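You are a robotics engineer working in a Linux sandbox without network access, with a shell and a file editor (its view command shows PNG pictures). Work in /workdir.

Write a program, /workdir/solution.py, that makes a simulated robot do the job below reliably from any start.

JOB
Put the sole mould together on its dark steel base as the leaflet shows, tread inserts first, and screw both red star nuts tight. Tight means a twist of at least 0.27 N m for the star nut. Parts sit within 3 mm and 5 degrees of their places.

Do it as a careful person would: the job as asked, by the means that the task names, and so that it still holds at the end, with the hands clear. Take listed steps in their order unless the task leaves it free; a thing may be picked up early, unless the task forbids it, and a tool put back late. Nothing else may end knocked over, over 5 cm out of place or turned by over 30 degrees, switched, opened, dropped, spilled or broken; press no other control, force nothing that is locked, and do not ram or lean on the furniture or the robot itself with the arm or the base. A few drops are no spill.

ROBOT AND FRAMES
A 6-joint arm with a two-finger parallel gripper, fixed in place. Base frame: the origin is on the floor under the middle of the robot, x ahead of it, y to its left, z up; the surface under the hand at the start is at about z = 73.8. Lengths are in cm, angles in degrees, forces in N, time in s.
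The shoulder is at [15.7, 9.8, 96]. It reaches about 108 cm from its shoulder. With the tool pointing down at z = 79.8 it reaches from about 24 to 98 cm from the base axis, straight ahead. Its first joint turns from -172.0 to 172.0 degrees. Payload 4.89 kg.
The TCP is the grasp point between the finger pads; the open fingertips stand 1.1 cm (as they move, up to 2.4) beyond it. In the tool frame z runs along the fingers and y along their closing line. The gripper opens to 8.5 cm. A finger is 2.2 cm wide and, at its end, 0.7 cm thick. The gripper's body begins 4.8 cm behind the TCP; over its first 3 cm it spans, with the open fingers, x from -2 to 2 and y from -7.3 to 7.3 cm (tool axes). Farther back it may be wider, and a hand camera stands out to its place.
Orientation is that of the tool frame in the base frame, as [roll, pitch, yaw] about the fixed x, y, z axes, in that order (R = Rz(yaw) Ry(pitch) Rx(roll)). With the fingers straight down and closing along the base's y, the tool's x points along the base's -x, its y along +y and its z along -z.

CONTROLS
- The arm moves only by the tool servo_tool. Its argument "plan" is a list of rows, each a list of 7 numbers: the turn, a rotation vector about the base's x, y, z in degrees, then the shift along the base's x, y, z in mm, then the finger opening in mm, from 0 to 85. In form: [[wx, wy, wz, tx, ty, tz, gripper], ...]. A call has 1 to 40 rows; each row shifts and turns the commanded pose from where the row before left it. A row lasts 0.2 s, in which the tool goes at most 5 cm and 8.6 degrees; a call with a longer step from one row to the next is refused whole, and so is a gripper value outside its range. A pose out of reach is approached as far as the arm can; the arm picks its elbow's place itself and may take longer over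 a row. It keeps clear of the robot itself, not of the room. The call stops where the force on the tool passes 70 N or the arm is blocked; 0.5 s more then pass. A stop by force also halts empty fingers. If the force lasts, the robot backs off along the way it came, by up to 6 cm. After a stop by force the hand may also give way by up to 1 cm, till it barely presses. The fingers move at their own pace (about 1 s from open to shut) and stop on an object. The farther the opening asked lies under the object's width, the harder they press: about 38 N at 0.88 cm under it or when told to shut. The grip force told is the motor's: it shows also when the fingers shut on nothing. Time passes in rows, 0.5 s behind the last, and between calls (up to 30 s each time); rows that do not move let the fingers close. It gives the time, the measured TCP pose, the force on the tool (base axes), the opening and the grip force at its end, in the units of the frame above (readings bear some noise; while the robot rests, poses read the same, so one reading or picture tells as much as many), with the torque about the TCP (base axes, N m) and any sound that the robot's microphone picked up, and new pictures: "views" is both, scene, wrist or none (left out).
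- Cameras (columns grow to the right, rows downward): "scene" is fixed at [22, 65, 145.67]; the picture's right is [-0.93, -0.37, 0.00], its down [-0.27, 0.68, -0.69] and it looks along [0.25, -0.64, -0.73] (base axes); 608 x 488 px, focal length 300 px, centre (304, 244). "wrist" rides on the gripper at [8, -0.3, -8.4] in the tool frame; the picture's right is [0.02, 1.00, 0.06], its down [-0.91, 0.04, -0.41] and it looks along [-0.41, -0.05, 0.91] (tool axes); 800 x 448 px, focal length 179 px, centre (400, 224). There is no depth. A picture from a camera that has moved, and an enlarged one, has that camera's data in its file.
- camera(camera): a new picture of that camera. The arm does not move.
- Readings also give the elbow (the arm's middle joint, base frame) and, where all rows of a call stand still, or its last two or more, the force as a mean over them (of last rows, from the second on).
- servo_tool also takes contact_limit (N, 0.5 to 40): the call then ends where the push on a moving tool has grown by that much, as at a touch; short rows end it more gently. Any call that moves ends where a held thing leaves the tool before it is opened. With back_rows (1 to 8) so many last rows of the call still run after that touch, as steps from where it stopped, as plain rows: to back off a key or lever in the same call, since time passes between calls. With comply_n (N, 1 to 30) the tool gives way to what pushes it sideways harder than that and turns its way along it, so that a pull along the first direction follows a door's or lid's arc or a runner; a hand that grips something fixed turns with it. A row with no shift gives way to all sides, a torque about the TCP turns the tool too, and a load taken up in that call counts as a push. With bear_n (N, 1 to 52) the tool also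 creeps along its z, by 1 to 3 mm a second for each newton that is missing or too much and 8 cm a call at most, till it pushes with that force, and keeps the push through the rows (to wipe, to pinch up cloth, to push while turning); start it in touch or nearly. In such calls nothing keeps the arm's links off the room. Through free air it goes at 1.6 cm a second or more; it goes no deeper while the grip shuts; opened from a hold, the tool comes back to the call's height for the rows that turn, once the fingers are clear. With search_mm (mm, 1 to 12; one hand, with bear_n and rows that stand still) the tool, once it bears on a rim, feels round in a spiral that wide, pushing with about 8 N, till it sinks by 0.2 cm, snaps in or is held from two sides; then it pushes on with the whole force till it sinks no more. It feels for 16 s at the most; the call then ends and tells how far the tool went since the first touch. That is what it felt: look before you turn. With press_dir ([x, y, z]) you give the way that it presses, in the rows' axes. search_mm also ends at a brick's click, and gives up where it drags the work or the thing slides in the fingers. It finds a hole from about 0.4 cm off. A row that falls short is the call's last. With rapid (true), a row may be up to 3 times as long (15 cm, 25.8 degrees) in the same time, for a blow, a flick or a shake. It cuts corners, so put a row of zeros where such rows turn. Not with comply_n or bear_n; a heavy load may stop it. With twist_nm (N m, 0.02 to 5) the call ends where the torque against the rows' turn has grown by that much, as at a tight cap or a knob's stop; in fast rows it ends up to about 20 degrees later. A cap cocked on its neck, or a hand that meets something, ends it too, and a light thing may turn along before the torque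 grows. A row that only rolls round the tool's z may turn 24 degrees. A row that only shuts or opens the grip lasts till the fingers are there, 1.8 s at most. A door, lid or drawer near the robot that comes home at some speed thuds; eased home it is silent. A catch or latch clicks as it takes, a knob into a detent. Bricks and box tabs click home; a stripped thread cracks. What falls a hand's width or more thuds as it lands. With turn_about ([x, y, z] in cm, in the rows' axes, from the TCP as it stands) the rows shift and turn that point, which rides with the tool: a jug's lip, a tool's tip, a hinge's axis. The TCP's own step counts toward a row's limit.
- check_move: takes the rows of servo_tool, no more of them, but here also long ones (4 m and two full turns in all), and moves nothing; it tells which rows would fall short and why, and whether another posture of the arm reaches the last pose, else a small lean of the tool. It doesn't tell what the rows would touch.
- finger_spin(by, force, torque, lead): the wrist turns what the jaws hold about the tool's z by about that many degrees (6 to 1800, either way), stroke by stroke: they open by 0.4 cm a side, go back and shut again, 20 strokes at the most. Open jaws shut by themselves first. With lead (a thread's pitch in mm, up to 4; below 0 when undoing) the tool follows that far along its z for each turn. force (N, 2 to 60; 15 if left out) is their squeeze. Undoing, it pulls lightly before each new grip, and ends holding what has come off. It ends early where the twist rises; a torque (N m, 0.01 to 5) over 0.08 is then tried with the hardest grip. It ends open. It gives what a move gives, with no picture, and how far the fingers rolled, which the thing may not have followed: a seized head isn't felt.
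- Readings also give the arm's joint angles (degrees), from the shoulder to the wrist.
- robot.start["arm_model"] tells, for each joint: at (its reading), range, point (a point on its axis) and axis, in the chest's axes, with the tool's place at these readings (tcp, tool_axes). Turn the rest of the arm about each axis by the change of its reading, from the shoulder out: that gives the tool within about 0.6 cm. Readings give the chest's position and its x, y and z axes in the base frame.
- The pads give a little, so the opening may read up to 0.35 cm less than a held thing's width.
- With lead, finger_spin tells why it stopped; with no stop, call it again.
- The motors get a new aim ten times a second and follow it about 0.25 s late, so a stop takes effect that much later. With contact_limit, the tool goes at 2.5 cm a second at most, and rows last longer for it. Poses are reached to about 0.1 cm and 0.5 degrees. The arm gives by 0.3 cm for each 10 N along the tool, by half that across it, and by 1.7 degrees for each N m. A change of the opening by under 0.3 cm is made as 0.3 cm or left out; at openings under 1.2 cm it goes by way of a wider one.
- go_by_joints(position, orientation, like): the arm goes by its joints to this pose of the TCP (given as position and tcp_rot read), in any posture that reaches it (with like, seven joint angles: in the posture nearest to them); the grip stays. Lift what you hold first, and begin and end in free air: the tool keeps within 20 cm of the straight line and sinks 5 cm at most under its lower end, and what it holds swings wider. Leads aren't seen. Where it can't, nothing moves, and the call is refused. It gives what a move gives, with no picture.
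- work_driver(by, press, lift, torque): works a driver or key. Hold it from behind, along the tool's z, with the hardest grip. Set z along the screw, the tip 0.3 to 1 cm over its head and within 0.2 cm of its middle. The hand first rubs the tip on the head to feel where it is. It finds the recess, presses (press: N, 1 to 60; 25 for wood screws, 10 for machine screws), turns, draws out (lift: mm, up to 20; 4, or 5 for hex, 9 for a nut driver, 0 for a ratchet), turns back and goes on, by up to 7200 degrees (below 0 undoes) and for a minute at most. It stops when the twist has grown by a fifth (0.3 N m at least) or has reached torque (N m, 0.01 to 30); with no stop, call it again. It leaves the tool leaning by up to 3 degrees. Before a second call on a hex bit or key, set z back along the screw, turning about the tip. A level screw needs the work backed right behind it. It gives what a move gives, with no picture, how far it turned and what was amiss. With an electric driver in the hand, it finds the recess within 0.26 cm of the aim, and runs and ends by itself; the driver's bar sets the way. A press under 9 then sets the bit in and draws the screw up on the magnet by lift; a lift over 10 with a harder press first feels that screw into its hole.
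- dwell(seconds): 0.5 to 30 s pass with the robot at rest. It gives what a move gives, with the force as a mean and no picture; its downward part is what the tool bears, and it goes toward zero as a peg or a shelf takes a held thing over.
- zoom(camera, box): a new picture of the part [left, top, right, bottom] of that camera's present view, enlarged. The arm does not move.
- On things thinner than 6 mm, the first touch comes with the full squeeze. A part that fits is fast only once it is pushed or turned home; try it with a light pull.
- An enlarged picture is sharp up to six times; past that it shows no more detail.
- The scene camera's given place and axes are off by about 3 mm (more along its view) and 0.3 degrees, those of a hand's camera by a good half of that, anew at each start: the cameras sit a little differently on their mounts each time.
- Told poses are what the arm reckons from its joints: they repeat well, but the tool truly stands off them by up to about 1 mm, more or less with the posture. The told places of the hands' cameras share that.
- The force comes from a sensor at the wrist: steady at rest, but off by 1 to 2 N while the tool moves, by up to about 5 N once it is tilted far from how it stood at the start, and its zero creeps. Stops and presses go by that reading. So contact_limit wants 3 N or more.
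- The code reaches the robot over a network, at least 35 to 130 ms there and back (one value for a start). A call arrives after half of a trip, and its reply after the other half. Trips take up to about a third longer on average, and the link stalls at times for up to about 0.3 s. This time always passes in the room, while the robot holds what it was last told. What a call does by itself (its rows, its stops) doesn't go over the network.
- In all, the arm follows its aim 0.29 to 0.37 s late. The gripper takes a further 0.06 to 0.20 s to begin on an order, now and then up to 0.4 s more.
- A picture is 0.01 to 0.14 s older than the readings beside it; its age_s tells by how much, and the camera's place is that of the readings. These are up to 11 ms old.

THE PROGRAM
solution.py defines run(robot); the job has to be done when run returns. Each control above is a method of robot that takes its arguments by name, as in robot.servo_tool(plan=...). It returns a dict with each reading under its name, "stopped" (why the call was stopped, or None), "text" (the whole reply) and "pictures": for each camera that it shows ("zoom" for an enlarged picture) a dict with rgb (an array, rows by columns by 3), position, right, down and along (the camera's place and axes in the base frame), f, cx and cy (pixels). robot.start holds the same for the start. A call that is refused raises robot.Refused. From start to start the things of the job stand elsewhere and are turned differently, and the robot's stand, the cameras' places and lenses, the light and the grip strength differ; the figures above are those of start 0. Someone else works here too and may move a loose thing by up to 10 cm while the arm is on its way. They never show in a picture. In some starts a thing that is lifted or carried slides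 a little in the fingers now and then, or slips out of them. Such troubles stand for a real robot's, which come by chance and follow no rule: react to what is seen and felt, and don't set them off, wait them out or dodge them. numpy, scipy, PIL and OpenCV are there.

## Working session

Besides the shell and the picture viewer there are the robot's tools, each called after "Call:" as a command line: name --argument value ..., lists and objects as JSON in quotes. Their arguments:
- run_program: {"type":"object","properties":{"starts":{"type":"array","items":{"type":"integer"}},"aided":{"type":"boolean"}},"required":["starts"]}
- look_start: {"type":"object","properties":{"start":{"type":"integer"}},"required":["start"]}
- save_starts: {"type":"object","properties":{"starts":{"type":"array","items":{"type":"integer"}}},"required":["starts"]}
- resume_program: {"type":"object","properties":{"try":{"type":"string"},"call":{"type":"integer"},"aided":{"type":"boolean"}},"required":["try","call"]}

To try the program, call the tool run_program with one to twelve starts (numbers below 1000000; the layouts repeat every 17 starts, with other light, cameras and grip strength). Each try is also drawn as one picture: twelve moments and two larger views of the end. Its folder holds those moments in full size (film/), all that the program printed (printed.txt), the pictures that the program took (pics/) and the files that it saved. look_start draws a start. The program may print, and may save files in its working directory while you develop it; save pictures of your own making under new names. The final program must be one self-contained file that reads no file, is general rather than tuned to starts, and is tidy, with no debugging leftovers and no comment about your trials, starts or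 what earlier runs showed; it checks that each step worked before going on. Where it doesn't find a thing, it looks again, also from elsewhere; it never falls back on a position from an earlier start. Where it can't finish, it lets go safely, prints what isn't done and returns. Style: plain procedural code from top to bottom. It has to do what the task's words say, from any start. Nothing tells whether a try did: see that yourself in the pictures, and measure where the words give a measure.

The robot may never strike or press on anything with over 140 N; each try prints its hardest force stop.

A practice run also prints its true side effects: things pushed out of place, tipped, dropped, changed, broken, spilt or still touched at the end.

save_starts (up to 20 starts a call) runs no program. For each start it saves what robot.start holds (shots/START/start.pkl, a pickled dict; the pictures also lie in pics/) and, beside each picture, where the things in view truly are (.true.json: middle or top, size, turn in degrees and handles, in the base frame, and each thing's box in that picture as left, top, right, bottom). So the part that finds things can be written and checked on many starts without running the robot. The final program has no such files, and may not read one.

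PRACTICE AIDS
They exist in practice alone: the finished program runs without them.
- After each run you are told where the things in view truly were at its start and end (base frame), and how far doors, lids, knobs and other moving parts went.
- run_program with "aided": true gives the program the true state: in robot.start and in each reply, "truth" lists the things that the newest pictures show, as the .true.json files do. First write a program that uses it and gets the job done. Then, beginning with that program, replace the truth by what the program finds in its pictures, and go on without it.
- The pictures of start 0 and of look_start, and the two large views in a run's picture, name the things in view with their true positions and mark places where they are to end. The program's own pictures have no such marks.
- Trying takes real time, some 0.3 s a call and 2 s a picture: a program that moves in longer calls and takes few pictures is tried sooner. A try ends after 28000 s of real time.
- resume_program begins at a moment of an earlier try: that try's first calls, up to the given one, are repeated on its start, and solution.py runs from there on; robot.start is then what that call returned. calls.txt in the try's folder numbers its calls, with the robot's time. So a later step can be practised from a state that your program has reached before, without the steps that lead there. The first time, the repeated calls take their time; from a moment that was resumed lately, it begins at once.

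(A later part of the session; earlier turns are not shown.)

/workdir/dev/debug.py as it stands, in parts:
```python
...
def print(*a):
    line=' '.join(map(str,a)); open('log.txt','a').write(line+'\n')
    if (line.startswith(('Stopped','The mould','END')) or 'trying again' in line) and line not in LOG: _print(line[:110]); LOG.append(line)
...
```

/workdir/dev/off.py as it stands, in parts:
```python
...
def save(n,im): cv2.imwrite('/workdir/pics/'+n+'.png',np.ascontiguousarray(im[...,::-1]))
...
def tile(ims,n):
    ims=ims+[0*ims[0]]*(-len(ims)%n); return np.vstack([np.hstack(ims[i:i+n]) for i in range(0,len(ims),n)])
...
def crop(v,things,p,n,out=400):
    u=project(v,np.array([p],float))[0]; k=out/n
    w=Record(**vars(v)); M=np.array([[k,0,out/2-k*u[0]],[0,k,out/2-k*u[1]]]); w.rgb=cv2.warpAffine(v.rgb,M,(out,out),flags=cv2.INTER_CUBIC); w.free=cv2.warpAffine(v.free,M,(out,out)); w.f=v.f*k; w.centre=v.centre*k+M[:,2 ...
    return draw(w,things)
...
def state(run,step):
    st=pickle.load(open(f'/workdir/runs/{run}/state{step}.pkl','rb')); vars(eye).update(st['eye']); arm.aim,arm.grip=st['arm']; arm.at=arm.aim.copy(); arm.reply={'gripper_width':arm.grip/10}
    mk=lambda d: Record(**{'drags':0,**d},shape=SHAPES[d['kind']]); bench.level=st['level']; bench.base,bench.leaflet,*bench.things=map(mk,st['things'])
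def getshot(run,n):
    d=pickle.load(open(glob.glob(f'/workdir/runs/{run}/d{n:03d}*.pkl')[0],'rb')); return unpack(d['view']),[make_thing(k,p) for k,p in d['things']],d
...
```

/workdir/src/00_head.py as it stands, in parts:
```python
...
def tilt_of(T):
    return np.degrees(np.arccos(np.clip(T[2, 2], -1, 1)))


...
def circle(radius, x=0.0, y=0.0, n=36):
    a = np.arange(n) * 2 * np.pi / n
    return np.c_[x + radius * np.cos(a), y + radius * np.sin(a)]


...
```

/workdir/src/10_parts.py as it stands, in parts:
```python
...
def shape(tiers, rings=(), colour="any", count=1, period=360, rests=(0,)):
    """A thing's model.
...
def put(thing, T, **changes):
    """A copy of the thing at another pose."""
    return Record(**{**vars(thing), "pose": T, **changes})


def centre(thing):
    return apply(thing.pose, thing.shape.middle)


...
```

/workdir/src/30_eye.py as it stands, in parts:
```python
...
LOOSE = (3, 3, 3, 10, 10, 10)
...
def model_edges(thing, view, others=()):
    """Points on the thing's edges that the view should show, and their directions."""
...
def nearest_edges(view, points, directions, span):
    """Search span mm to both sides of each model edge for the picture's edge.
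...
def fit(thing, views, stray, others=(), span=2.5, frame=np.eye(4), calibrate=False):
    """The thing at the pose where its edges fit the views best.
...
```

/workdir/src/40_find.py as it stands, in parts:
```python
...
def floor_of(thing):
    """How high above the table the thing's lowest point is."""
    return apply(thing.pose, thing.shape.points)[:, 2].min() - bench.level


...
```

```bash
cd /workdir && cat mont.py; R=runs/019_start19; python mont.py /tmp/m.png 2 0.5 $R/d010*.jpg $R/d011*.jpg $R/d014*.jpg $R/d016*.jpg $R/d017*.jpg $R/d020*.jpg; cat dev/off.py; cat src/30_eye.py
```

```text
import sys
from PIL import Image
def mont(files,out,cols,scale=1.0):
    ims=[Image.open(f).convert('RGB') for f in files]
    w=int(max(i.width for i in ims)*scale);h=int(max(i.height for i in ims)*scale)
    rows=(len(ims)+cols-1)//cols
    M=Image.new('RGB',(w*cols,h*rows))
    for k,i in enumerate(ims):
        M.paste(i.resize((int(i.width*scale),int(i.height*scale)),Image.LANCZOS),((k%cols)*w,(k//cols)*h))
    M.save(out)
if __name__=='__main__':
    mont(sys.argv[4:],sys.argv[1],int(sys.argv[2]),float(sys.argv[3]))
import glob,pickle,time,sys,os
os.environ['OPENBLAS_NUM_THREADS']='1'
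for f in sorted(glob.glob('/workdir/src/*.py')): exec(compile(open(f).read(),f,'exec'))
exec(open('/workdir/dev/debug.py').read()); print=_print
np.set_printoptions(suppress=True,precision=2,linewidth=170)
NAMES={'toe tread insert':'toe insert','waist tread insert':'waist insert','heel tread insert':'heel insert','copper size slug':'size slug','green dotted mould wall':'green wall','orange dotted mould wall':'orange wall','mould top plate':'top plate','clamp collar':'collar','mould leaflet':'leaflet'}
def load(s):
    L=pickle.load(open(glob.glob(f'/workdir/runs/00[89]_start{s}/log.pkl')[0],'rb')); V={}; T=[]; eye.error=np.eye(4)
    for v in L:
        for t in v['truth'] or []:
            t['kind']=NAMES.get(t['name'],t['name']); t['c']=np.array(t['centre'])*10
            if not any(u['kind']==t['kind'] and length(u['c']-t['c'])<10 for u in T): T.append(t)
        if 'rgb' in v:
            arm.at=v['at']; arm.reply={'gripper_width':v['width']/10}; V.setdefault(v['name'],[]).append(make_view(v))
    return V,T
def save(n,im): cv2.imwrite('/workdir/pics/'+n+'.png',np.ascontiguousarray(im[...,::-1]))
def draw(view,things,others=()):
    im=view.rgb.copy()
    for t in things:
        P=model_edges(t,view,others)[0]
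        if len(P):
            for u in project(view,P): cv2.circle(im,tuple(np.round(u*16).astype(int)),12,(0,255,0),-1,cv2.LINE_AA,4)
    im[cv2.morphologyEx(view.free,cv2.MORPH_GRADIENT,np.ones((2,2)))>0]=(255,0,255)
    return im
def tile(ims,n):
    ims=ims+[0*ims[0]]*(-len(ims)%n); return np.vstack([np.hstack(ims[i:i+n]) for i in range(0,len(ims),n)])
def setup(s):
    V,T=load(s); B,eye.error=pickle.load(open('/workdir/dev/bases.pkl','rb'))[s]
    return V,T,put(make_thing('base',B),B,score=1)
import json
def truth(s):
    V,T=load(s)
    for f in glob.glob(f'/workdir/shots/{s}/pics/*.true.json')+glob.glob(f'/workdir/shots/{s+17}/pics/*.true.json')+glob.glob(f'/workdir/shots/{s+34}/pics/*.true.json'):
        for t in json.load(open(f))['things']:
            t['kind']=NAMES.get(t['name'],t['name']); t['c']=np.array(t['centre'])*10
            if not any(u['kind']==t['kind'] and length((u['c']-t['c'])[:2])<35 for u in T): t['far']=1; T.append(t)
    return T
def world(s):
    V,T,b=setup(s); bench.base=b; bench.level=b.pose[2,3]-24
    th,L=pickle.load(open('/workdir/dev/world%s.pkl'%'ab'[s>8],'rb'))[s]; bench.leaflet=make_thing('leaflet',L)
    bench.things=[put(make_thing(k,p),p,score=sc) for k,p,sc in th]
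    return [mask_leaflet(v) for v in V['survey']]
def crop(v,things,p,n,out=400):
    u=project(v,np.array([p],float))[0]; k=out/n
    w=Record(**vars(v)); M=np.array([[k,0,out/2-k*u[0]],[0,k,out/2-k*u[1]]]); w.rgb=cv2.warpAffine(v.rgb,M,(out,out),flags=cv2.INTER_CUBIC); w.free=cv2.warpAffine(v.free,M,(out,out)); w.f=v.f*k; w.centre=v.centre*k+M[:,2]
    return draw(w,things)
def unpack(d):
    d=dict(d); d['rgb']=cv2.imdecode(d['rgb'],1); d['free']=cv2.imdecode(d['free'],0); return Record(**d)
def state(run,step):
    st=pickle.load(open(f'/workdir/runs/{run}/state{step}.pkl','rb')); vars(eye).update(st['eye']); arm.aim,arm.grip=st['arm']; arm.at=arm.aim.copy(); arm.reply={'gripper_width':arm.grip/10}
    mk=lambda d: Record(**{'drags':0,**d},shape=SHAPES[d['kind']]); bench.level=st['level']; bench.base,bench.leaflet,*bench.things=map(mk,st['things'])
def getshot(run,n):
    d=pickle.load(open(glob.glob(f'/workdir/runs/{run}/d{n:03d}*.pkl')[0],'rb')); return unpack(d['view']),[make_thing(k,p) for k,p in d['things']],d
def surveyed(run,i=0):
    fs=sorted(glob.glob(f'/workdir/runs/{run}/survey*.pkl'),key=lambda f:int(f.split('survey')[-1][:-4]))
    return [unpack(d) for d in pickle.load(open(fs[i],'rb'))]
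def hsv(t,v):
    P=face_points(t); P=P[in_view(v,P)]; c=sample(v.rgb,project(v,P)); return np.median(cv2.cvtColor(c.astype(np.float32),cv2.COLOR_RGB2HSV)[:,0],0)
# ---------------------------------------------------------------- seeing

eye = Record(mount=None, f=None, size=None, error=np.eye(4))
RESTING = (5, 5, 1.0, 0.1, 0.1, 5)    # how far each coordinate of a fitted pose may stray
LOOSE = (3, 3, 3, 10, 10, 10)
MARGIN = 160                          # room round a plan for the largest pattern


def camera_pose(picture):
    T = np.eye(4)
    axes = np.transpose([picture[k] for k in ("right", "down", "along")])
    T[:3, :3] = Rotation.from_matrix(axes).as_matrix()
    T[:3, 3] = np.multiply(picture["position"], 10)
    return T


def lens(view):
    """The calibrated pose of the camera that took a view."""
    return view.told @ eye.error


def project(view, points):
    q = apply(inverse(lens(view)), points)
    return q[:, :2] / np.maximum(q[:, 2:], 1) * view.f + view.centre


def sample(image, pixels):
    pixels = pixels.astype(np.float32).reshape(len(pixels), -1, 2)
    return cv2.remap(image, pixels, None, cv2.INTER_LINEAR)


def make_view(picture):
    """A picture with its camera, its grain, and a mask of what the hand leaves free."""
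    view = Record(rgb=picture["rgb"], told=camera_pose(picture), f=picture["f"], tool=arm.at,
                  centre=np.array([picture["cx"], picture["cy"]]) - 0.5)
    free = np.full(view.rgb.shape[:2], 255, np.uint8)
    for box in finger_boxes(opening()):
        hull = cv2.convexHull(project(view, apply(arm.at, corners(box))).astype(np.int32))
        cv2.fillConvexPoly(free, hull, 0)
    view.free = cv2.erode(free, None, iterations=4, borderValue=0)
    slope = ndimage.gaussian_filter(view.rgb.astype(np.float32), (1.3, 0.8, 0), (0, 1, 0))
    view.grain = max(0.5, float(np.median(length(slope[::3, ::3]))))
    return view


def look(points):
    """An enlarged wrist picture that takes in these points."""
    q = apply(inverse(arm.at @ eye.mount), points)
    pixels = np.clip(q[:, :2] / np.maximum(q[:, 2:], 1) * eye.f + eye.size / 2, 0, eye.size)
    half = eye.size / 2 * np.clip((np.ptp(pixels, axis=0) / eye.size).max(), 1 / 6, 1)
    middle = np.clip((pixels.min(0) + pixels.max(0)) / 2, half, eye.size - half)
    box = np.r_[middle - half, middle + half].round().astype(int).tolist()
    return make_view(arm.robot.zoom(camera="wrist", box=box)["pictures"]["zoom"])


def in_view(view, points):
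    return sample(view.free, project(view, points))[:, 0] == 255


def hidden(points, origin, things):
    """Which of the points the things hide from a camera at origin."""
    result = np.zeros(len(points), bool)
    for thing in things:
        into = inverse(thing.pose)
        p = apply(into, points)
        ray = unit(apply(into, origin) - p) + 1e-9
        for tier in thing.shape.tiers:
            a = (np.r_[tier.outline.min(0), tier.low] - p) / ray
            b = (np.r_[tier.outline.max(0), tier.high - tier.chamfer] - p) / ray
            near, far = np.maximum(np.minimum(a, b).max(1), 0.8), np.maximum(a, b).min(1)
            hit = np.flatnonzero(near < far)
            if len(hit):
                along = np.linspace(near[hit], far[hit], 9)[..., None]
                result[hit] |= within(tier, p[hit] + along * ray[hit]).any(0)
    return result


def model_edges(thing, view, others=()):
    """Points on the thing's edges that the view should show, and their directions."""
    origin = lens(view)[:3, 3]
    e = apply(inverse(thing.pose), origin)
    edges = []
    for tier in thing.shape.tiers:
        p, t = tier.rim, tier.along
        out = np.c_[t[:, 1], -t[:, 0]]
        side = ((e[:2] - p) * out).sum(1)
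        facing = side > 0
        bevel = facing | (side + e[2] - tier.high > 0)
        for keep, rim, z in ((bevel, p, tier.high - tier.chamfer),
                             (~bevel & (e[2] > tier.high), p - out * tier.chamfer, tier.high),
                             (facing | (e[2] < tier.low), p, tier.low)):
            edges.append(np.c_[at_height(rim, z), at_height(t, 0)][keep])
        for i in np.flatnonzero(facing != np.roll(facing, 1)):
            x, y = p[i] if abs(side[i]) < abs(side[i - 1]) else p[i - 1]
            edges += [[(x, y, z, 0, 0, 1)]
                      for z in np.arange(tier.low + 1, tier.high - tier.chamfer - 0.5, 1.5)]
    for x, y, z, radius, through in thing.shape.rings:
        if e[2] > z or through and e[2] < 0:
            p, t = resample(circle(radius, x, y), 24)
            edges.append(np.c_[at_height(p, z if e[2] > z else 0.3), at_height(t, 0)])
    edges = np.vstack(edges)
    points = apply(thing.pose, edges[:, :3])
    keep = in_view(view, points) & ~hidden(points, origin, [thing, *others])
    return points[keep], edges[keep, 3:] @ thing.pose[:3, :3].T


def nearest_edges(view, points, directions, span):
    """Search span mm to both sides of each model edge for the picture's edge.

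    Gives the offsets in mm, the way in which each is measured, and which were found.
    """
    camera = lens(view)
    q = apply(inverse(camera), points)
    pixels = project(view, points)
    along = unit(project(view, points + 0.1 * directions) - pixels)
    across = np.c_[along[:, 1], -along[:, 0]]
    way = np.c_[across, -(across * q[:, :2]).sum(1) / q[:, 2]] * view.f / q[:, 2:]
    scale = length(way)
    width = np.maximum(span * scale, 1.5)[:, None]
    steps = np.arange(-int(width.max()) - 3, int(width.max()) + 3.1, 0.5)
    line = pixels[:, None] + steps[:, None] * across[:, None]
    profile = np.mean([sample(view.rgb, line + k * along[:, None]) for k in (-1.5, 0, 1.5)], 0)
    slope = 2 * length(ndimage.gaussian_filter1d(profile, 1.6, axis=1, order=1))
    peak = (slope >= np.roll(slope, 1, 1)) & (slope > np.roll(slope, -1, 1))
    peak &= (slope > 2.5 * view.grain) & (abs(steps) <= width) & (sample(view.free, line) > 0)
    merit = peak * np.minimum(slope, 30 * view.grain) ** 0.5 * np.exp(-(steps / width) ** 2)
    k, i = merit.argmax(1), np.arange(len(points))
    a, b, c = slope[i, k - 1], slope[i, k], slope[i, k + 1]
    offset = steps[k] + 0.25 * np.clip((a - c) / (a - 2 * b + c - 1e-9), -1, 1)
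    return offset / scale, unit(way) @ camera[:3, :3].T, merit[i, k] > 0


def leverage(frame, points, ways):
    """How far each point goes along its way for small shifts and turns of a frame."""
    ways = ways @ frame[:3, :3]
    return np.c_[ways, np.radians(np.cross(apply(inverse(frame), points), ways))]


def fit(thing, views, stray, others=(), span=2.5, frame=np.eye(4), calibrate=False):
    """The thing at the pose where its edges fit the views best.

    stray tells how far it may shift along and turn about the frame's axes. Its score is
    the share of its edges that were found. With calibrate, the camera's place on the
    hand is fitted as well.
    """
    thing = put(thing, thing.pose)
    stray = np.r_[stray, (2, 2, 2, 0.3, 0.3, 0.3) if calibrate else ()]
    total = np.zeros(len(stray))
    slacks = [max(1, length(lens(view)[:3, 3] - centre(thing)) / 230) for view in views]
    for reach in np.r_[span, np.geomspace(span, 0.6, 5)]:
        pivot = frame.copy()
        pivot[:3, 3] = centre(thing)
        table = []
        for view, slack in zip(views, slacks):
            points, directions = model_edges(thing, view, others)
            if len(points) >= 12:
                offsets, ways, found = nearest_edges(view, points, directions, reach * slack)
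                table.append(np.c_[offsets, found, leverage(pivot, points, ways),
                                   -leverage(lens(view), points, ways)] / slack)
        if not table:
            return put(thing, thing.pose, score=0.0)
        table = np.vstack(table)
        offsets, found, rows = table[:, 0], table[:, 1] > 0, table[:, 2:2 + len(stray)]
        step = np.zeros(len(stray))
        for softness in (0.7, 0.4, 0.25, 0.25):
            weight = found / (1 + ((offsets - rows @ step) / (softness * reach)) ** 2)
            step = np.linalg.solve(rows.T * weight @ rows + np.diag(stray ** -2.0),
                                   rows.T @ (weight * offsets) - total * stray ** -2.0)
        total += step
        thing.pose = pivot @ nudge(step[:6]) @ inverse(pivot) @ thing.pose
        if calibrate:
            eye.error = eye.error @ nudge(step[6:])
        thing.score = np.mean(found & (abs(offsets - rows @ step) < 0.5))
    return thing


def top_view(view, image, z, low, size):
    """An image of the view, mapped onto the level plane z at 1 mm a pixel."""
    square = np.array([(0, 0), (100, 0), (100, 100), (0, 100)]) + lens(view)[:2, 3]
    mapping = cv2.getPerspectiveTransform(project(view, at_height(square, z)).astype(np.float32),
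                                          (square - low).astype(np.float32))
    return cv2.warpPerspective(image, mapping, size)


def coloured(rgb, colour):
    """Which pixels have this colour; glare turns brass and copper pale."""
    hue, saturation, value = cv2.split(cv2.cvtColor(rgb.astype(np.float32), cv2.COLOR_RGB2HSV))
    wanted, tolerance, least, most = COLOURS[colour]
    glare = (value > 243) & (hue < 90) & (colour in ("brass", "copper"))
    return (abs(wrap(hue - wanted)) <= tolerance) & (saturation >= least) & (saturation <= most) | glare


def make_plan(views, z, low, high):
    """The views merged on the level plane z: its colours, and its edges in 12 directions."""
    size = tuple((high - low).astype(int).tolist())
    x, y = np.meshgrid(*(np.arange(n, dtype=np.float32) for n in size), sparse=True)
    nearest = np.full(size[::-1], np.inf, np.float32)
    field = np.zeros(size[::-1], np.complex64)
    plan = Record(low=low, rgb=np.zeros((*size[::-1], 3), np.uint8), edges={})
    for view in views:
        foot = (lens(view)[:3, 3] - np.r_[low, z]).astype(np.float32)
        distance = (x - foot[0]) ** 2 + (y - foot[1]) ** 2 + foot[2] ** 2
        take = (cv2.erode(top_view(view, view.free, z, low, size), None) == 255) & (distance < nearest)
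        smooth = cv2.GaussianBlur(view.rgb, (0, 0), max(0.8, 0.5 * view.f / foot[2]))
        flat = top_view(view, smooth, z, low, size)
        slope = cv2.Sobel(flat, cv2.CV_32F, 1, 0)[take] + 1j * cv2.Sobel(flat, cv2.CV_32F, 0, 1)[take]
        field[take] = (slope ** 2).sum(1) / (8 * view.grain) ** 2
        nearest[take], plan.rgb[take] = distance[take], flat[take]
    strength = np.clip(np.sqrt(abs(field)) - 1.5, 0, 4.4)
    field /= abs(field) + 1e-6
    for k in range(12):
        agreement = np.clip(3 * (field * complex(np.exp(-2j * np.pi * k / 12))).real - 1.7, 0, 1)
        edges = np.pad(cv2.dilate((strength * agreement + 0.5).astype(np.uint8), np.ones((2, 2))), MARGIN)
        for i, j in product((0, 1), (0, 1)):
            plan.edges[k, i, j] = edges[i::2, j::2].copy()
    return plan


def match(plan, points, directions, yaws, colour="any"):
    """Where a flat pattern of up to 63 edge points fits the plan: (x, y, yaw, share found)."""
    points = points @ (1, 1j)
    normals = np.angle(directions @ (1j, -1), deg=True)
    allowed = cv2.dilate(coloured(plan.rgb[1::2, 1::2], colour).astype(np.uint8), None, iterations=5)
    rows, columns = allowed.shape
    best, best_yaw = np.zeros_like(allowed), np.zeros(allowed.shape)
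    for yaw in yaws:
        total = np.zeros_like(best)
        turned = np.round(points * np.exp(1j * np.radians(yaw))) + MARGIN * (1 + 1j)
        for p, k in zip(turned, np.round((normals + yaw) / 15).astype(int) % 12):
            (top, i), (left, j) = divmod(int(p.imag), 2), divmod(int(p.real), 2)
            total += plan.edges[k, i, j][top:top + rows, left:left + columns]
        best_yaw[total > best] = yaw
        np.maximum(best, total, out=best)
    shares = best * allowed / np.float32(4 * len(points))
    places = []
    while len(places) < 60 and shares.max() > 0.6:
        row, column = np.unravel_index(shares.argmax(), shares.shape)
        places.append((*plan.low + (2 * column - 0.5, 2 * row - 0.5), best_yaw[row, column], shares.max()))
        cv2.circle(shares, (int(column), int(row)), 2, 0, -1)
    return places
```

View /tmp/m.png

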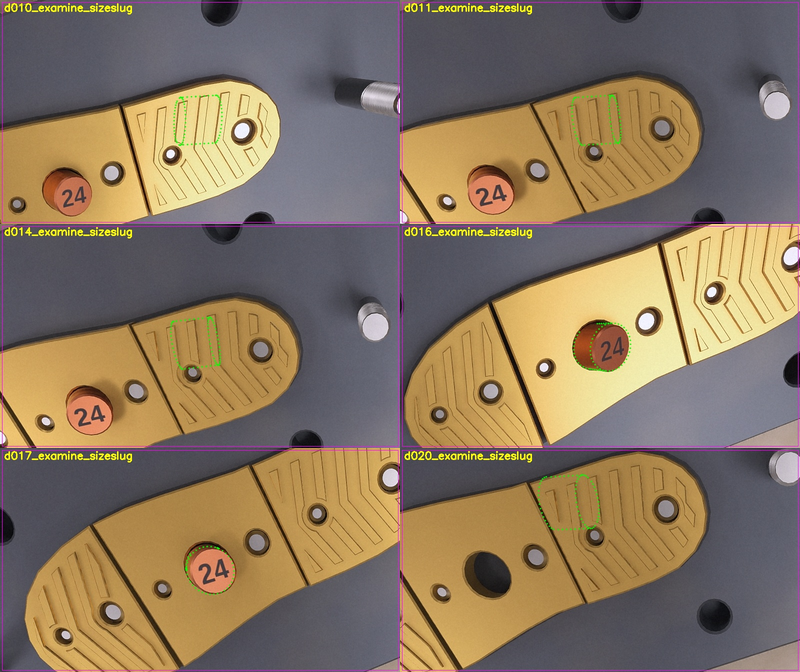

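```bash
cd /workdir && cat dev/debug.py build.py dev/ed.py; cut -c1-220 runs/019_start24/log.txt | sed -n '/green wall t/,/collar t/p' | head -100
```

```text
import pickle, time, os, resource
np.set_printoptions(suppress=True, precision=2, linewidth=200)
CALLS=[0]; SHOTS=[0]; T0=[time.time(), time.process_time()]
class Counted:
    def __init__(s, r): s.r=r
    def __getattr__(s, n):
        f=getattr(s.r,n)
        if n in('start','Refused'): return f
        def g(**k):
            assert time.time()-T0[0]<1900,'debug time limit'
            CALLS[0]+=1; r=f(**k)
            for line in r['text'].split('\n'):
                if 'sound' in line or 'thud' in line: print('   !!',CALLS[0],line[:200])
            if r.get('stopped') and 'contact_limit' not in k and 'bear_n' not in k and n=='servo_tool': print('   !! stopped',CALLS[0],r['stopped'])
            return r
        return g
def resume(robot):
    arm.robot=Counted(robot); T0[0]=time.time()
    if 'STATE' not in globals(): return 0
    import base64
    globals()['prepare']=lambda r: None
    st=pickle.loads(base64.b64decode(STATE)); vars(eye).update(st['eye']); arm.aim,arm.grip=st['arm']; CALLS[0]=st['calls']
    mk=lambda d: Record(**{'drags':0,**d},shape=SHAPES[d['kind']])
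    bench.level=st['level']; bench.base,bench.leaflet,*bench.things=map(mk,st['things'])
    if any(t.placed for t in things_of('top plate')): CAVITY.clear()
def checkpoint():
    done=sum(t.placed for t in bench.things); done=str(done)+'b'*os.path.exists('state%d.pkl'%done)
    pickle.dump(dict(done=done,eye=vars(eye),arm=(arm.aim,arm.grip),calls=CALLS[0],level=bench.level,
        things=[{k:v for k,v in vars(t).items() if k!='shape'} for t in [bench.base,bench.leaflet,*bench.things]]),open('state%s.pkl'%done,'wb'))
    print('== step',done,'calls',CALLS[0],'real %.0f cpu %.0f'%(time.time()-T0[0],time.process_time()-T0[1]),'MB',resource.getrusage(0).ru_maxrss//1000)
def extra():
    return [l for l in arm.reply['text'].split('\n') if l.split(':')[0] not in ('time','position','tcp_rot','contact_force','mean force','ft_torque','gripper_width','grip_force','joint angles','elbow','chest position','chest axes',"joints allow a turn about the tool's z of")]
def pack(view):
    d=dict(vars(view)); d['rgb']=cv2.imencode('.png',view.rgb)[1]; d['free']=cv2.imencode('.png',view.free)[1]; return d
def dump_world(views):
    pickle.dump([pack(v) for v in views],open('survey%d.pkl'%CALLS[0],'wb'))
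    print('world',len(bench.things),'leaflet %.2f'%bench.leaflet.score,'missing',[k for k in LARGE_KINDS+SMALL_KINDS if len(things_of(k))<SHAPES[k].count],'odd',[(t.kind,round(tilt_of(t.pose)),round(floor_of(t))) for t in bench.things if tilt_of(t.pose)>3 or abs(floor_of(t))>2.5 and t.kind!='guide pin'],'min score %.2f'%min(t.score for t in bench.things))
def shot(name,views,things):
    for view in views:
        im=view.rgb.copy()
        for t in things:
            P=model_edges(t,view,[] if name=='hold' else neighbours(t))[0]
            if len(P):
                for u in project(view,P): cv2.circle(im,tuple(np.round(u*16).astype(int).tolist()),16,(0,255,0),-1,cv2.LINE_AA,4)
        im[cv2.morphologyEx(view.free,cv2.MORPH_GRADIENT,np.ones((2,2)))>0]=(255,0,255)
        n='d%03d_%s_%s'%(SHOTS[0],name,things[0].kind.replace(' ','') if things else 'none'); SHOTS[0]+=1
        cv2.putText(im,n,(8,22),0,.7,(255,255,0),2); cv2.imwrite(n+'.jpg',im[...,::-1])
        d=dict(vars(view)); d['rgb']=cv2.imencode('.png',view.rgb)[1]; d['free']=cv2.imencode('.png',view.free)[1]
        pickle.dump(dict(view=d,things=[(t.kind,t.pose) for t in things],error=eye.error,hold=arm.hold,width=opening()),open(n+'.pkl','wb'))
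LOG=[]; _print=print
def print(*a):
    line=' '.join(map(str,a)); open('log.txt','a').write(line+'\n')
    if (line.startswith(('Stopped','The mould','END')) or 'trying again' in line) and line not in LOG: _print(line[:110]); LOG.append(line)
def finish():
    print('END calls',CALLS[0],'real %.0f cpu %.0f'%(time.time()-T0[0],time.process_time()-T0[1]),'MB',resource.getrusage(0).ru_maxrss//1000)
"""build.py            debug build;  build.py final  clean build;  build.py RUN STEP  resume build"""
import sys,glob,pickle,base64
s=''.join(open(f).read() for f in sorted(glob.glob('/workdir/src/*.py')))
if sys.argv[1:]==['final']: s=''.join(l for l in s.splitlines(True) if '#DBG' not in l)
else:
    s+=open('/workdir/dev/debug.py').read()
    if len(sys.argv)>2:
        b=open(glob.glob(f'/workdir/runs/{sys.argv[1]}/state{sys.argv[2]}.pkl')[0],'rb').read(); s+='STATE=%r\n'%base64.b64encode(b); print('call',pickle.loads(b)['calls'])
open('/workdir/solution.py','w').write(s); compile(s,'solution.py','exec')
import glob
def rep(a,b,n=1):
    hits=[f for f in sorted(glob.glob('/workdir/src/*.py')) if a in open(f).read()]
    assert len(hits)>=1,('not found',a)
    assert n==0 or sum(open(f).read().count(a) for f in hits)==n,('count',a)
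    for f in hits:
        s=open(f).read(); open(f,'w').write(s.replace(a,b))
def fn(name,text):
    import re
    for f in sorted(glob.glob('/workdir/src/*.py')):
        s=open(f).read(); m=re.search(r'^def %s\(.*?(?=^\S|\Z)'%name,s,re.S|re.M)
        if m:
            tail='\n\n' if m.end()==len(s) else '\n\n\n'
            open(f,'w').write(s[:m.start()]+(text.strip('\n')+tail if text else '')+s[m.end():]); return
    raise Exception('no '+name)
green wall t 451.9 calls 254 at [ 693.7  -393.27  749.74] tilt 0 cost 5.8 pick [ 689.72 -390.23  770.85  -92.32   -0.      0.  ] gaps 6 6 put [ 570.73 -129.47  794.83  -89.3    -0.      0.  ] depth 32
  close look 0.84 [ 0.25 -0.35 -0.46] [-0.    0.    0.07]
  at pick [-0.41  0.15 -0.11] [ 0.11  0.1  -0.15] [2.0, -0.1, 1.2]
  gripped 30.4 of 29.8 66.2 [1.1, 0.2, 1.3]
  lifted 30.4 [0.3, -0.2, -2.1] [0.04, 0.05, -0.01]
  hold 0.53 [ 3.68  0.11 -4.04] [-0.13 -3.46 -2.3 ] 30.0
  set down True 30.0 [ 570.  -129.4  841.4] 470.3 265
green wall: it has shifted too far in the fingers; trying again
green wall t 491.0 calls 275 at [ 694.93 -393.16  749.68] tilt 0 cost 5.8 pick [ 690.8  -390.34  770.78  -89.16   -0.      0.  ] gaps 6 6 put [ 570.72 -129.47  794.83  -89.3    -0.01    0.01] depth 32
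  close look 0.82 [ 0.27 -0.4  -0.36] [-0.   -0.    0.01]
  at pick [ 0.04 -0.17 -0.78] [ 0.11 -0.2  -0.15] [0.2, 0.7, 2.4]
  gripped 30.4 of 29.8 64.1 [-0.1, 0.8, 4.2]
  lifted 30.4 [0.5, -0.1, -2.0] [0.0, 0.08, -0.03]
  hold 0.89 [-0.06 -0.03  0.11] [ 0.01 -0.13 -0.47] 30.4
  over [ 570.78 -129.38] [-0.18 -1.02 34.98] [-0.02 -0.09 -0.04] drop 5.0 [0.9, 0.6, -2.0] 514.2
  down [ 570.8 -129.9] -0.8 [1.1, -0.5, -1.2] [0.07, 0.16, -0.02] None 518.4
  after 0.97 [ 0.23  0.08 -0.  ] [0.   0.   0.26]
  inspect waist insert 0.87 [ 0.34  0.28 -0.37]
  inspect heel insert 0.93 [ 0.35 -0.    0.29]
  inspect toe insert 0.92 [ 0.47 -0.05 -0.14]
  inspect size slug 0.89 [-0.48  0.43  0.7 ]
  inspect guide pin 0.8 [-0.05  0.34 -0.44]
  inspect guide pin 0.86 [ 0.3  -0.36 -0.59]
  inspect guide pin 0.97 [-0.11  0.79 -0.44]
  inspect guide pin 0.95 [ 0.54 -0.07 -0.3 ]
  inspect orange wall 0.8 [ 0.47  0.34 -0.22]
  inspect green wall 0.87 [ 0.4   0.71 -0.13]
== step 10 calls 299 real 431 cpu 46 MB 269
top plate t 529.3 calls 299 at [ 516.23 -330.15  746.63] tilt 0 cost 3.1 pick [ 516.23 -330.15  774.88  -25.77   -0.      0.  ] gaps 6 6 put [ 611.77 -132.97  812.97  -89.3    -0.02    0.  ] depth 26
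  close look 0.96 [0. 0. 0.] [0. 0. 0.]
  at pick [0.32 0.12 0.08] [-0.04 -0.09 -0.13] [0.6, 0.6, 0.5]
  gripped 28.1 of 28.0 63.8 [0.4, 1.3, 1.4]
  lifted 28.1 [0.0, 0.4, -5.2] [-0.07, -0.01, -0.02]
  hold 0.86 [-0.45  0.22  0.47] [-0.13 -0.14 -0.08] 28.1
  over [ 611.61 -132.23] [-0.31  0.13 28.33] [-0.02  0.07 -0.12] drop 0.0 [-0.1, 0.2, -3.6] 552.9
  down [ 611.6 -132. ] 0.1 [-0.4, 0.2, -3.9] [-0.04, -0.08, -0.03] None 556.8
  after 0.87 [ 0.22  0.61 -0.  ] [0. 0. 0.]
== step 11 calls 319 real 456 cpu 47 MB 269
  examine [(0.99, 0, 0.3), (0.99, 0, 0.2), (0.53, 90, 0.0), (0.52, 90, 0.2)]
vent pin t 567.5 calls 324 at [ 413.27 -434.86  757.01] tilt 0 cost 3.6 pick [ 413.27 -434.86  775.3   -59.97   -0.      0.  ] gaps 6 6 put [611.13 -80.97 813.02 -74.3   -0.     0.  ] depth 8
  close look 0.99 [ 0.05  0.06 -0.03] [-0.    0.   -0.03]
  at pick [-0.4   0.09  0.48] [-0.05  0.09 -0.23] [0.4, 0.5, 0.4]
  gripped 13.6 of 13.9 52.4 [-0.1, 0.4, 0.3]
  lifted 13.6 [0.0, 0.0, 0.3] [-0.01, -0.02, -0.04]
  hold 0.98 [-0.06  0.13  0.16] [ 0.01 -0.51  0.  ] 13.6
  over [611.14 -81.5 ] [-0.44 -0.   10.9 ] [-0.23  0.05  0.  ] drop 1.5 [0.8, -0.1, 0.9] 592.1
  down [611.4 -81.3] -1.1 [0.5, 0.3, 1.5] [-0.05, 0.05, -0.01] None 594.0
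  after 1.0 [ 0.36 -0.07  0.  ] [-0.   -0.    0.06]
== step 12 calls 344 real 486 cpu 48 MB 269
  examine [(1.0, 0, 0.2), (1.0, 0, 0.2), (0.54, 90, 0.1), (0.51, 90, 0.2)]
vent pin t 605.1 calls 349 at [ 680.09 -508.3   756.96] tilt 0 cost 3.5 pick [ 680.09 -508.3   775.25  -45.04   -0.      0.  ] gaps 6 6 put [ 612.4  -184.97  813.02  -74.3    -0.      0.  ] depth 8
  close look 1.0 [-0.14  0.15 -0.06] [-0.    0.    0.03]
  at pick [-0.07  0.15  0.99] [-0.14 -0.    0.14] [0.6, 0.3, 1.9]
  gripped 14.0 of 13.9 52.8 [0.9, 0.9, 1.8]
  lifted 14.0 [0.2, 0.6, 0.7] [-0.1, 0.01, -0.04]
  hold 1.0 [-0.58  0.17 -0.02] [ 0.  -0.7 -0. ] 14.0
  over [ 612.16 -184.72] [ 0.04 -0.58 11.19] [0.04 0.22 0.  ] drop 1.6 [0.7, -0.1, 1.8] 628.0
  down [ 612.5 -185.5] -0.8 [0.5, 0.5, 1.6] [-0.08, 0.06, -0.02] None 630.2
  after 1.0 [ 0.14 -0.08  0.  ] [-0.   -0.    0.03]
== step 13 calls 368 real 517 cpu 50 MB 269
sprue bush t 633.7 calls 368 at [465.99 253.84 769.71] tilt 0 cost 3.5 pick [465.99 253.84 789.21  14.95   0.     0.  ] gaps 6 6 put [ 611.77 -132.97  829.22  -29.3    -0.     -0.  ] depth 22
  close look 0.96 [ 0.59  0.15 -0.02] [ 0.   -0.    0.08]
  at pick [ 0.06 -0.29  0.09] [ 0.26  0.17 -0.35] [1.3, -0.1, 1.2]
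  gripped 23.8 of 23.9 55.3 [1.6, -0.3, 1.3]
  lifted 23.8 [1.0, 0.3, -1.0] [-0.06, 0.13, -0.04]
   !! stopped 378 stopped in row 6: the held thing left the tool; the commanded pose is now the measured one
  set down False 14.399999999999999 [506.9 145.7 863.9] 651.5 378
sprue bush: the arm was stopped on its way: stopped in row 6: the held thing left the tool; the commanded pose is now the measured one; trying again
  examine [(0.57, 75, 0.3), (0.48, 75, 0.3)]
sprue bush t 666.5 calls 389 at [506.78 247.05 755.83] tilt 75 cost 14.9 pick [518.07 260.65 770.45  50.29  30.     0.  ] gaps 6 6 put [ 603.44 -128.3   830.58  -29.3   -45.01   -0.  ] depth 22
  close look 0.77 [-0.43 -0.11  0.11] [-0.    0.    0.17]
  at pick [-0.03  0.08  0.28] [ 0.02 -0.13  0.06] [1.5, 0.0, 1.2]
  gripped 23.8 of 23.9 56.9 [1.6, 0.2, 1.3]
  lifted 23.8 [1.4, -0.3, 0.3] [0.09, 0.08, -0.13]
  hold 0.9 [-0.12  0.12 -1.12] [-0.02  5.69  0.02] 23.8
  over [ 602.43 -127.87] [-0.03 -0.03 24.51] [-0.04  0.25 -0.03] drop 1.5 [1.4, 1.8, 1.2] 689.8
  down [ 602.6 -127.8] 12.2 [0.4, 2.0, 0.6] [-0.07, 0.06, -0.29] stopped in row 9: the force on the tool  692.2
  twist 25
  down [ 601.  -131.6] 11.4 [1.2, 1.2, 1.2] [-0.12, 0.11, -0.21] stopped in row 4: the force on the tool  695.4
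  twist -25
  down [ 606.  -125.3] 10.8 [1.2, 1.2, 1.9] [0.04, 0.1, -0.34] stopped in row 4: the force on the tool  699.1
  twist 45
  down [ 602.4 -136.2] 10.3 [0.7, 2.4, 0.9] [-0.22, 0.08, -0.37] stopped in row 4: the force on the tool  703.3
  hold 0.84 [ 0.13 -0.07  0.79] [ 0.01  1.83 -0.01] 23.8
  over [ 600.45 -136.25] [ 0.15 -0.75 24.48] [ 0.25  0.09 -0.04] drop 1.5 [0.3, 1.4, 0.2] 710.5
  down [ 600.5 -136.8] 17.4 [0.9, 2.0, 1.4] [-0.25, 0.09, -0.27] stopped in row 6: the force on the tool  712.3
  search [-0.55 -0.65 15.48] [2.2, 1.3, 6.9] [-0.41, 0.07, -0.45] 729.8 ['the tool went since the first touch: [-0.08, 0.0, -0.34]']
  down [ 599.9 -136.9] 14.0 [1.1, 3.1, 2.0] [-0.24, -0.02, -0.37] stopped in row 3: the force on the tool  730.9
  twist 25
  down [ 602.7 -140.6] 13.9 [0.0, 2.2, 0.0] [-0.16, -0.19, -0.27] stopped in row 4: the force on the tool  734.0
  twist -25
  down [ 598.6 -131.5] 0.8 [0.3, 2.8, 4.0] [-0.22, 0.06, -0.4] None 738.9
  after 0.85 [ 2.68 -0.86  0.  ] [-0.   -0.    0.01]
  examine [(1.0, 1, 40.7)]
== step 14 calls 432 real 823 cpu 54 MB 269
collar t 749.5 calls 432 at [712.3    7.1  747.55] tilt 0 cost 3.9 pick [712.3    7.1  767.8  -14.91  -0.    -0.  ] gaps 6 6 put [610.41 -21.98 813.47 -14.3   -0.    -0.  ] depth 18
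```

```bash
cd /workdir && for s in 17 18 21; do echo "--- $s"; cut -c1-200 runs/019_start$s/log.txt | sed -n '/^sprue bush t/,/^== step 14/p' | grep -v "close look\|at pick\|gripped\|lifted"; done; grep -h inspect runs/019_start*/log.txt | awk '{print $2,$3,$4,$5}' | sort -k3 -n | head -12; grep -c "search\|twist" runs/019_start*/log.txt
```

```text
--- 17
sprue bush t 608.7 calls 352 at [926.3  398.12 765.2 ] tilt 0 cost 10.0 pick [927.45 398.42 785.32  14.93 -20.     0.  ] gaps 6 6 put [644.33 -36.96 825.03 -20.89 -20.    -0.  ] depth 22
  hold 0.77 [-0.95 -0.07 -0.17] [-0.08 -2.8   0.02] 23.9
  over [645.   -37.11] [-0.   -0.09 24.35] [-0.17 -0.15  0.  ] drop 2.1 [-0.7, -0.1, -0.1] 630.9
  down [645.8 -37.2] 18.8 [-0.3, 0.3, 0.5] [-0.02, -0.07, -0.03] stopped in row 5: the force on the tool  632.5
  twist 25
  down [645.3 -35.8] 0.3 [-0.1, 0.0, -0.4] [0.04, -0.04, -0.03] None 637.1
  after 0.95 [0.33 0.   0.  ] [ 0.   -0.    0.25]
== step 14 calls 370 real 566 cpu 49 MB 269
--- 18
sprue bush t 519.9 calls 333 at [553.56 177.36 765.16] tilt 0 cost 3.5 pick [553.56 177.36 784.66   0.29   0.     0.  ] gaps 6 6 put [ 575.89 -102.63  824.74  -27.48    0.     -0.  ] depth 22
  hold 0.96 [-0.29  0.16  0.35] [ 0.04 -1.77  0.  ] 23.4
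  over [ 576.21 -102.99] [-0.41  0.19 24.2 ] [0.12 0.09 0.5 ] drop 1.5 [0.0, 0.6, -0.2] 542.0
  down [ 576.5 -103.7] 13.1 [0.4, 0.3, -2.4] [-0.08, 0.07, 0.02] stopped in row 8: the force on the tool  544.1
  twist 25
  down [ 576.5 -103.4] -0.1 [-0.1, 0.7, 0.0] [-0.09, 0.0, 0.01] None 548.3
  after 1.0 [ 0.39 -0.61  0.  ] [-0.    0.   -0.01]
== step 14 calls 354 real 481 cpu 49 MB 272
--- 21
sprue bush t 540.6 calls 323 at [567.81 295.25 768.32] tilt 0 cost 3.6 pick [567.81 295.25 787.82  14.89   0.     0.  ] gaps 6 6 put [ 596.08 -120.73  827.85  -21.64   -0.     -0.  ] depth 22
  hold 0.86 [-0.38  0.01  0.4 ] [ 0.06 -1.58  0.  ] 23.7
  over [ 596.1  -120.76] [-0.1  -0.14 24.64] [ 0.15  0.28 -0.  ] drop 1.5 [0.3, 0.0, 0.0] 562.4
  down [ 596.2 -120.7] 18.6 [-0.1, 0.3, 1.1] [-0.03, -0.02, 0.01] stopped in row 5: the force on the tool  564.1
  twist 25
  down [ 596.5 -121. ] 16.4 [0.3, 0.1, 0.4] [-0.02, -0.03, 0.01] stopped in row 4: the force on the tool  567.4
  twist -25
  down [ 596.5 -120.7] 0.1 [-0.3, 0.5, 0.1] [-0.07, -0.05, 0.0] None 572.5
  after 1.0 [0.54 0.06 0.  ] [0.   0.   0.05]
== step 14 calls 342 real 497 cpu 58 MB 271
collar 0.81 [0.38 0.54
collar 0.86 [ 0.81
collar 0.86 [-0.64 0.01
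collar 0.88 [ 0.3
collar 0.88 [-0.19 0.13
collar 0.89 [-0.55 -0.36
collar 0.92 [0.2 0.16
collar 0.96 [ 0.29
orange wall 0.72 [0.45
size slug 0.72 [0.23
guide pin 0.77 [
star nut 0.78 [0.42
runs/019_start17/log.txt:11
runs/019_start18/log.txt:8
runs/019_start19/log.txt:0
runs/019_start21/log.txt:8
runs/019_start24/log.txt:12
```

```bash
cd /workdir && ls runs/019_start24 | grep "jpg" | grep "bush\|hold_guide" ; cat > dev/t17.py <<'E'
exec(open('/workdir/dev/off.py').read())
run='019_start24'; state(run,13); ims=[]
for f in sorted(glob.glob(f'/workdir/runs/{run}/d*spruebush.pkl'))[1:5]+sorted(glob.glob(f'/workdir/runs/{run}/d*hold_guidepin.pkl'))[:1]+sorted(glob.glob(f'/workdir/runs/{run}/d*pick_guidepin.pkl'))[:1]:
    v,t,d=getshot(run,int(f.split('/d')[-1][:3])); ims.append(crop(v,t,centre(t[0]),330))
save('t',tile(ims,3))
E
cd dev && python t17.py
```

```text
d014_hold_guidepin.jpg
d017_hold_guidepin.jpg
d020_hold_guidepin.jpg
d023_hold_guidepin.jpg
d055_pick_spruebush.jpg
d056_examine_spruebush.jpg
d057_examine_spruebush.jpg
d058_pick_spruebush.jpg
d059_hold_spruebush.jpg
d060_hold_spruebush.jpg
d061_after_spruebush.jpg
d062_examine_spruebush.jpg
d063_examine_spruebush.jpg
```

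View /workdir/pics/t.png

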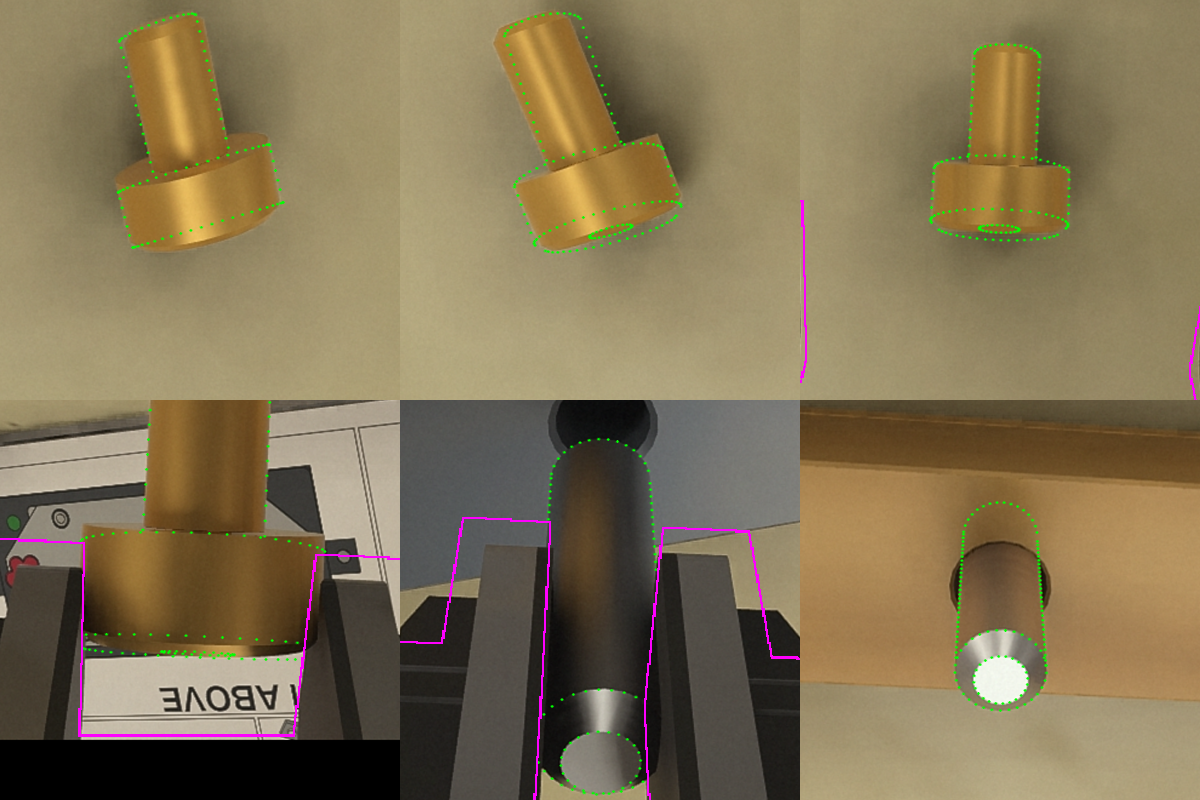

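```bash
cd /workdir && cat > dev/t18.py <<'E'
exec(open('/workdir/dev/off.py').read())
run='019_start24'; state(run,13)
vs=[getshot(run,n)[0] for n in (56,57,58)]; t=getshot(run,58)[1][0]
res=[]
for lo,hi,ch,r,R in product((20,21,22,23),(31,32,33,34),(1,1.5),(5.8,6,6.2),(12,)):
    sh=shape([(circle(R),lo,hi,ch),(circle(r),1.2,lo,0),(circle(r-1),0,1.2,0)],[(0,0,hi,3.5,False)],'brass',period=0)
    f=fit(put(t,t.pose,shape=sh),vs,LOOSE); f=fit(f,vs,LOOSE,span=1)
    e=[]
    for v in vs:
        P,D=model_edges(f,v); o,_,fd=nearest_edges(v,P,D,0.8); e+=list(np.where(fd,np.minimum(abs(o),.6),.6))
    res.append((np.mean(e),lo,hi,ch,r,f.score,tilt_of(f.pose),floor_of(f),f))
res.sort(key=lambda r:r[0])
for r in res[:8]: print(np.round(r[:-1],3))
save('t',tile([crop(v,[res[0][-1]],centre(t),260) for v in vs],3))
E
cd dev && python t18.py
```

```text
[ 0.17 21.   32.    1.    6.    0.95 89.9  -0.49]
[ 0.18 21.   32.    1.    6.2   0.93 89.79 -0.67]
[ 0.18 21.   32.    1.    5.8   0.94 89.87 -0.5 ]
[ 0.18 21.   32.    1.5   6.    0.93 90.54 -0.51]
[ 0.18 21.   33.    1.    6.    0.92 89.89 -0.48]
[ 0.19 21.   33.    1.5   6.    0.92 90.49 -0.55]
[ 0.19 21.   33.    1.    6.2   0.91 89.78 -0.68]
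[ 0.19 22.   33.    1.    6.    0.9  89.89 -0.25]
```

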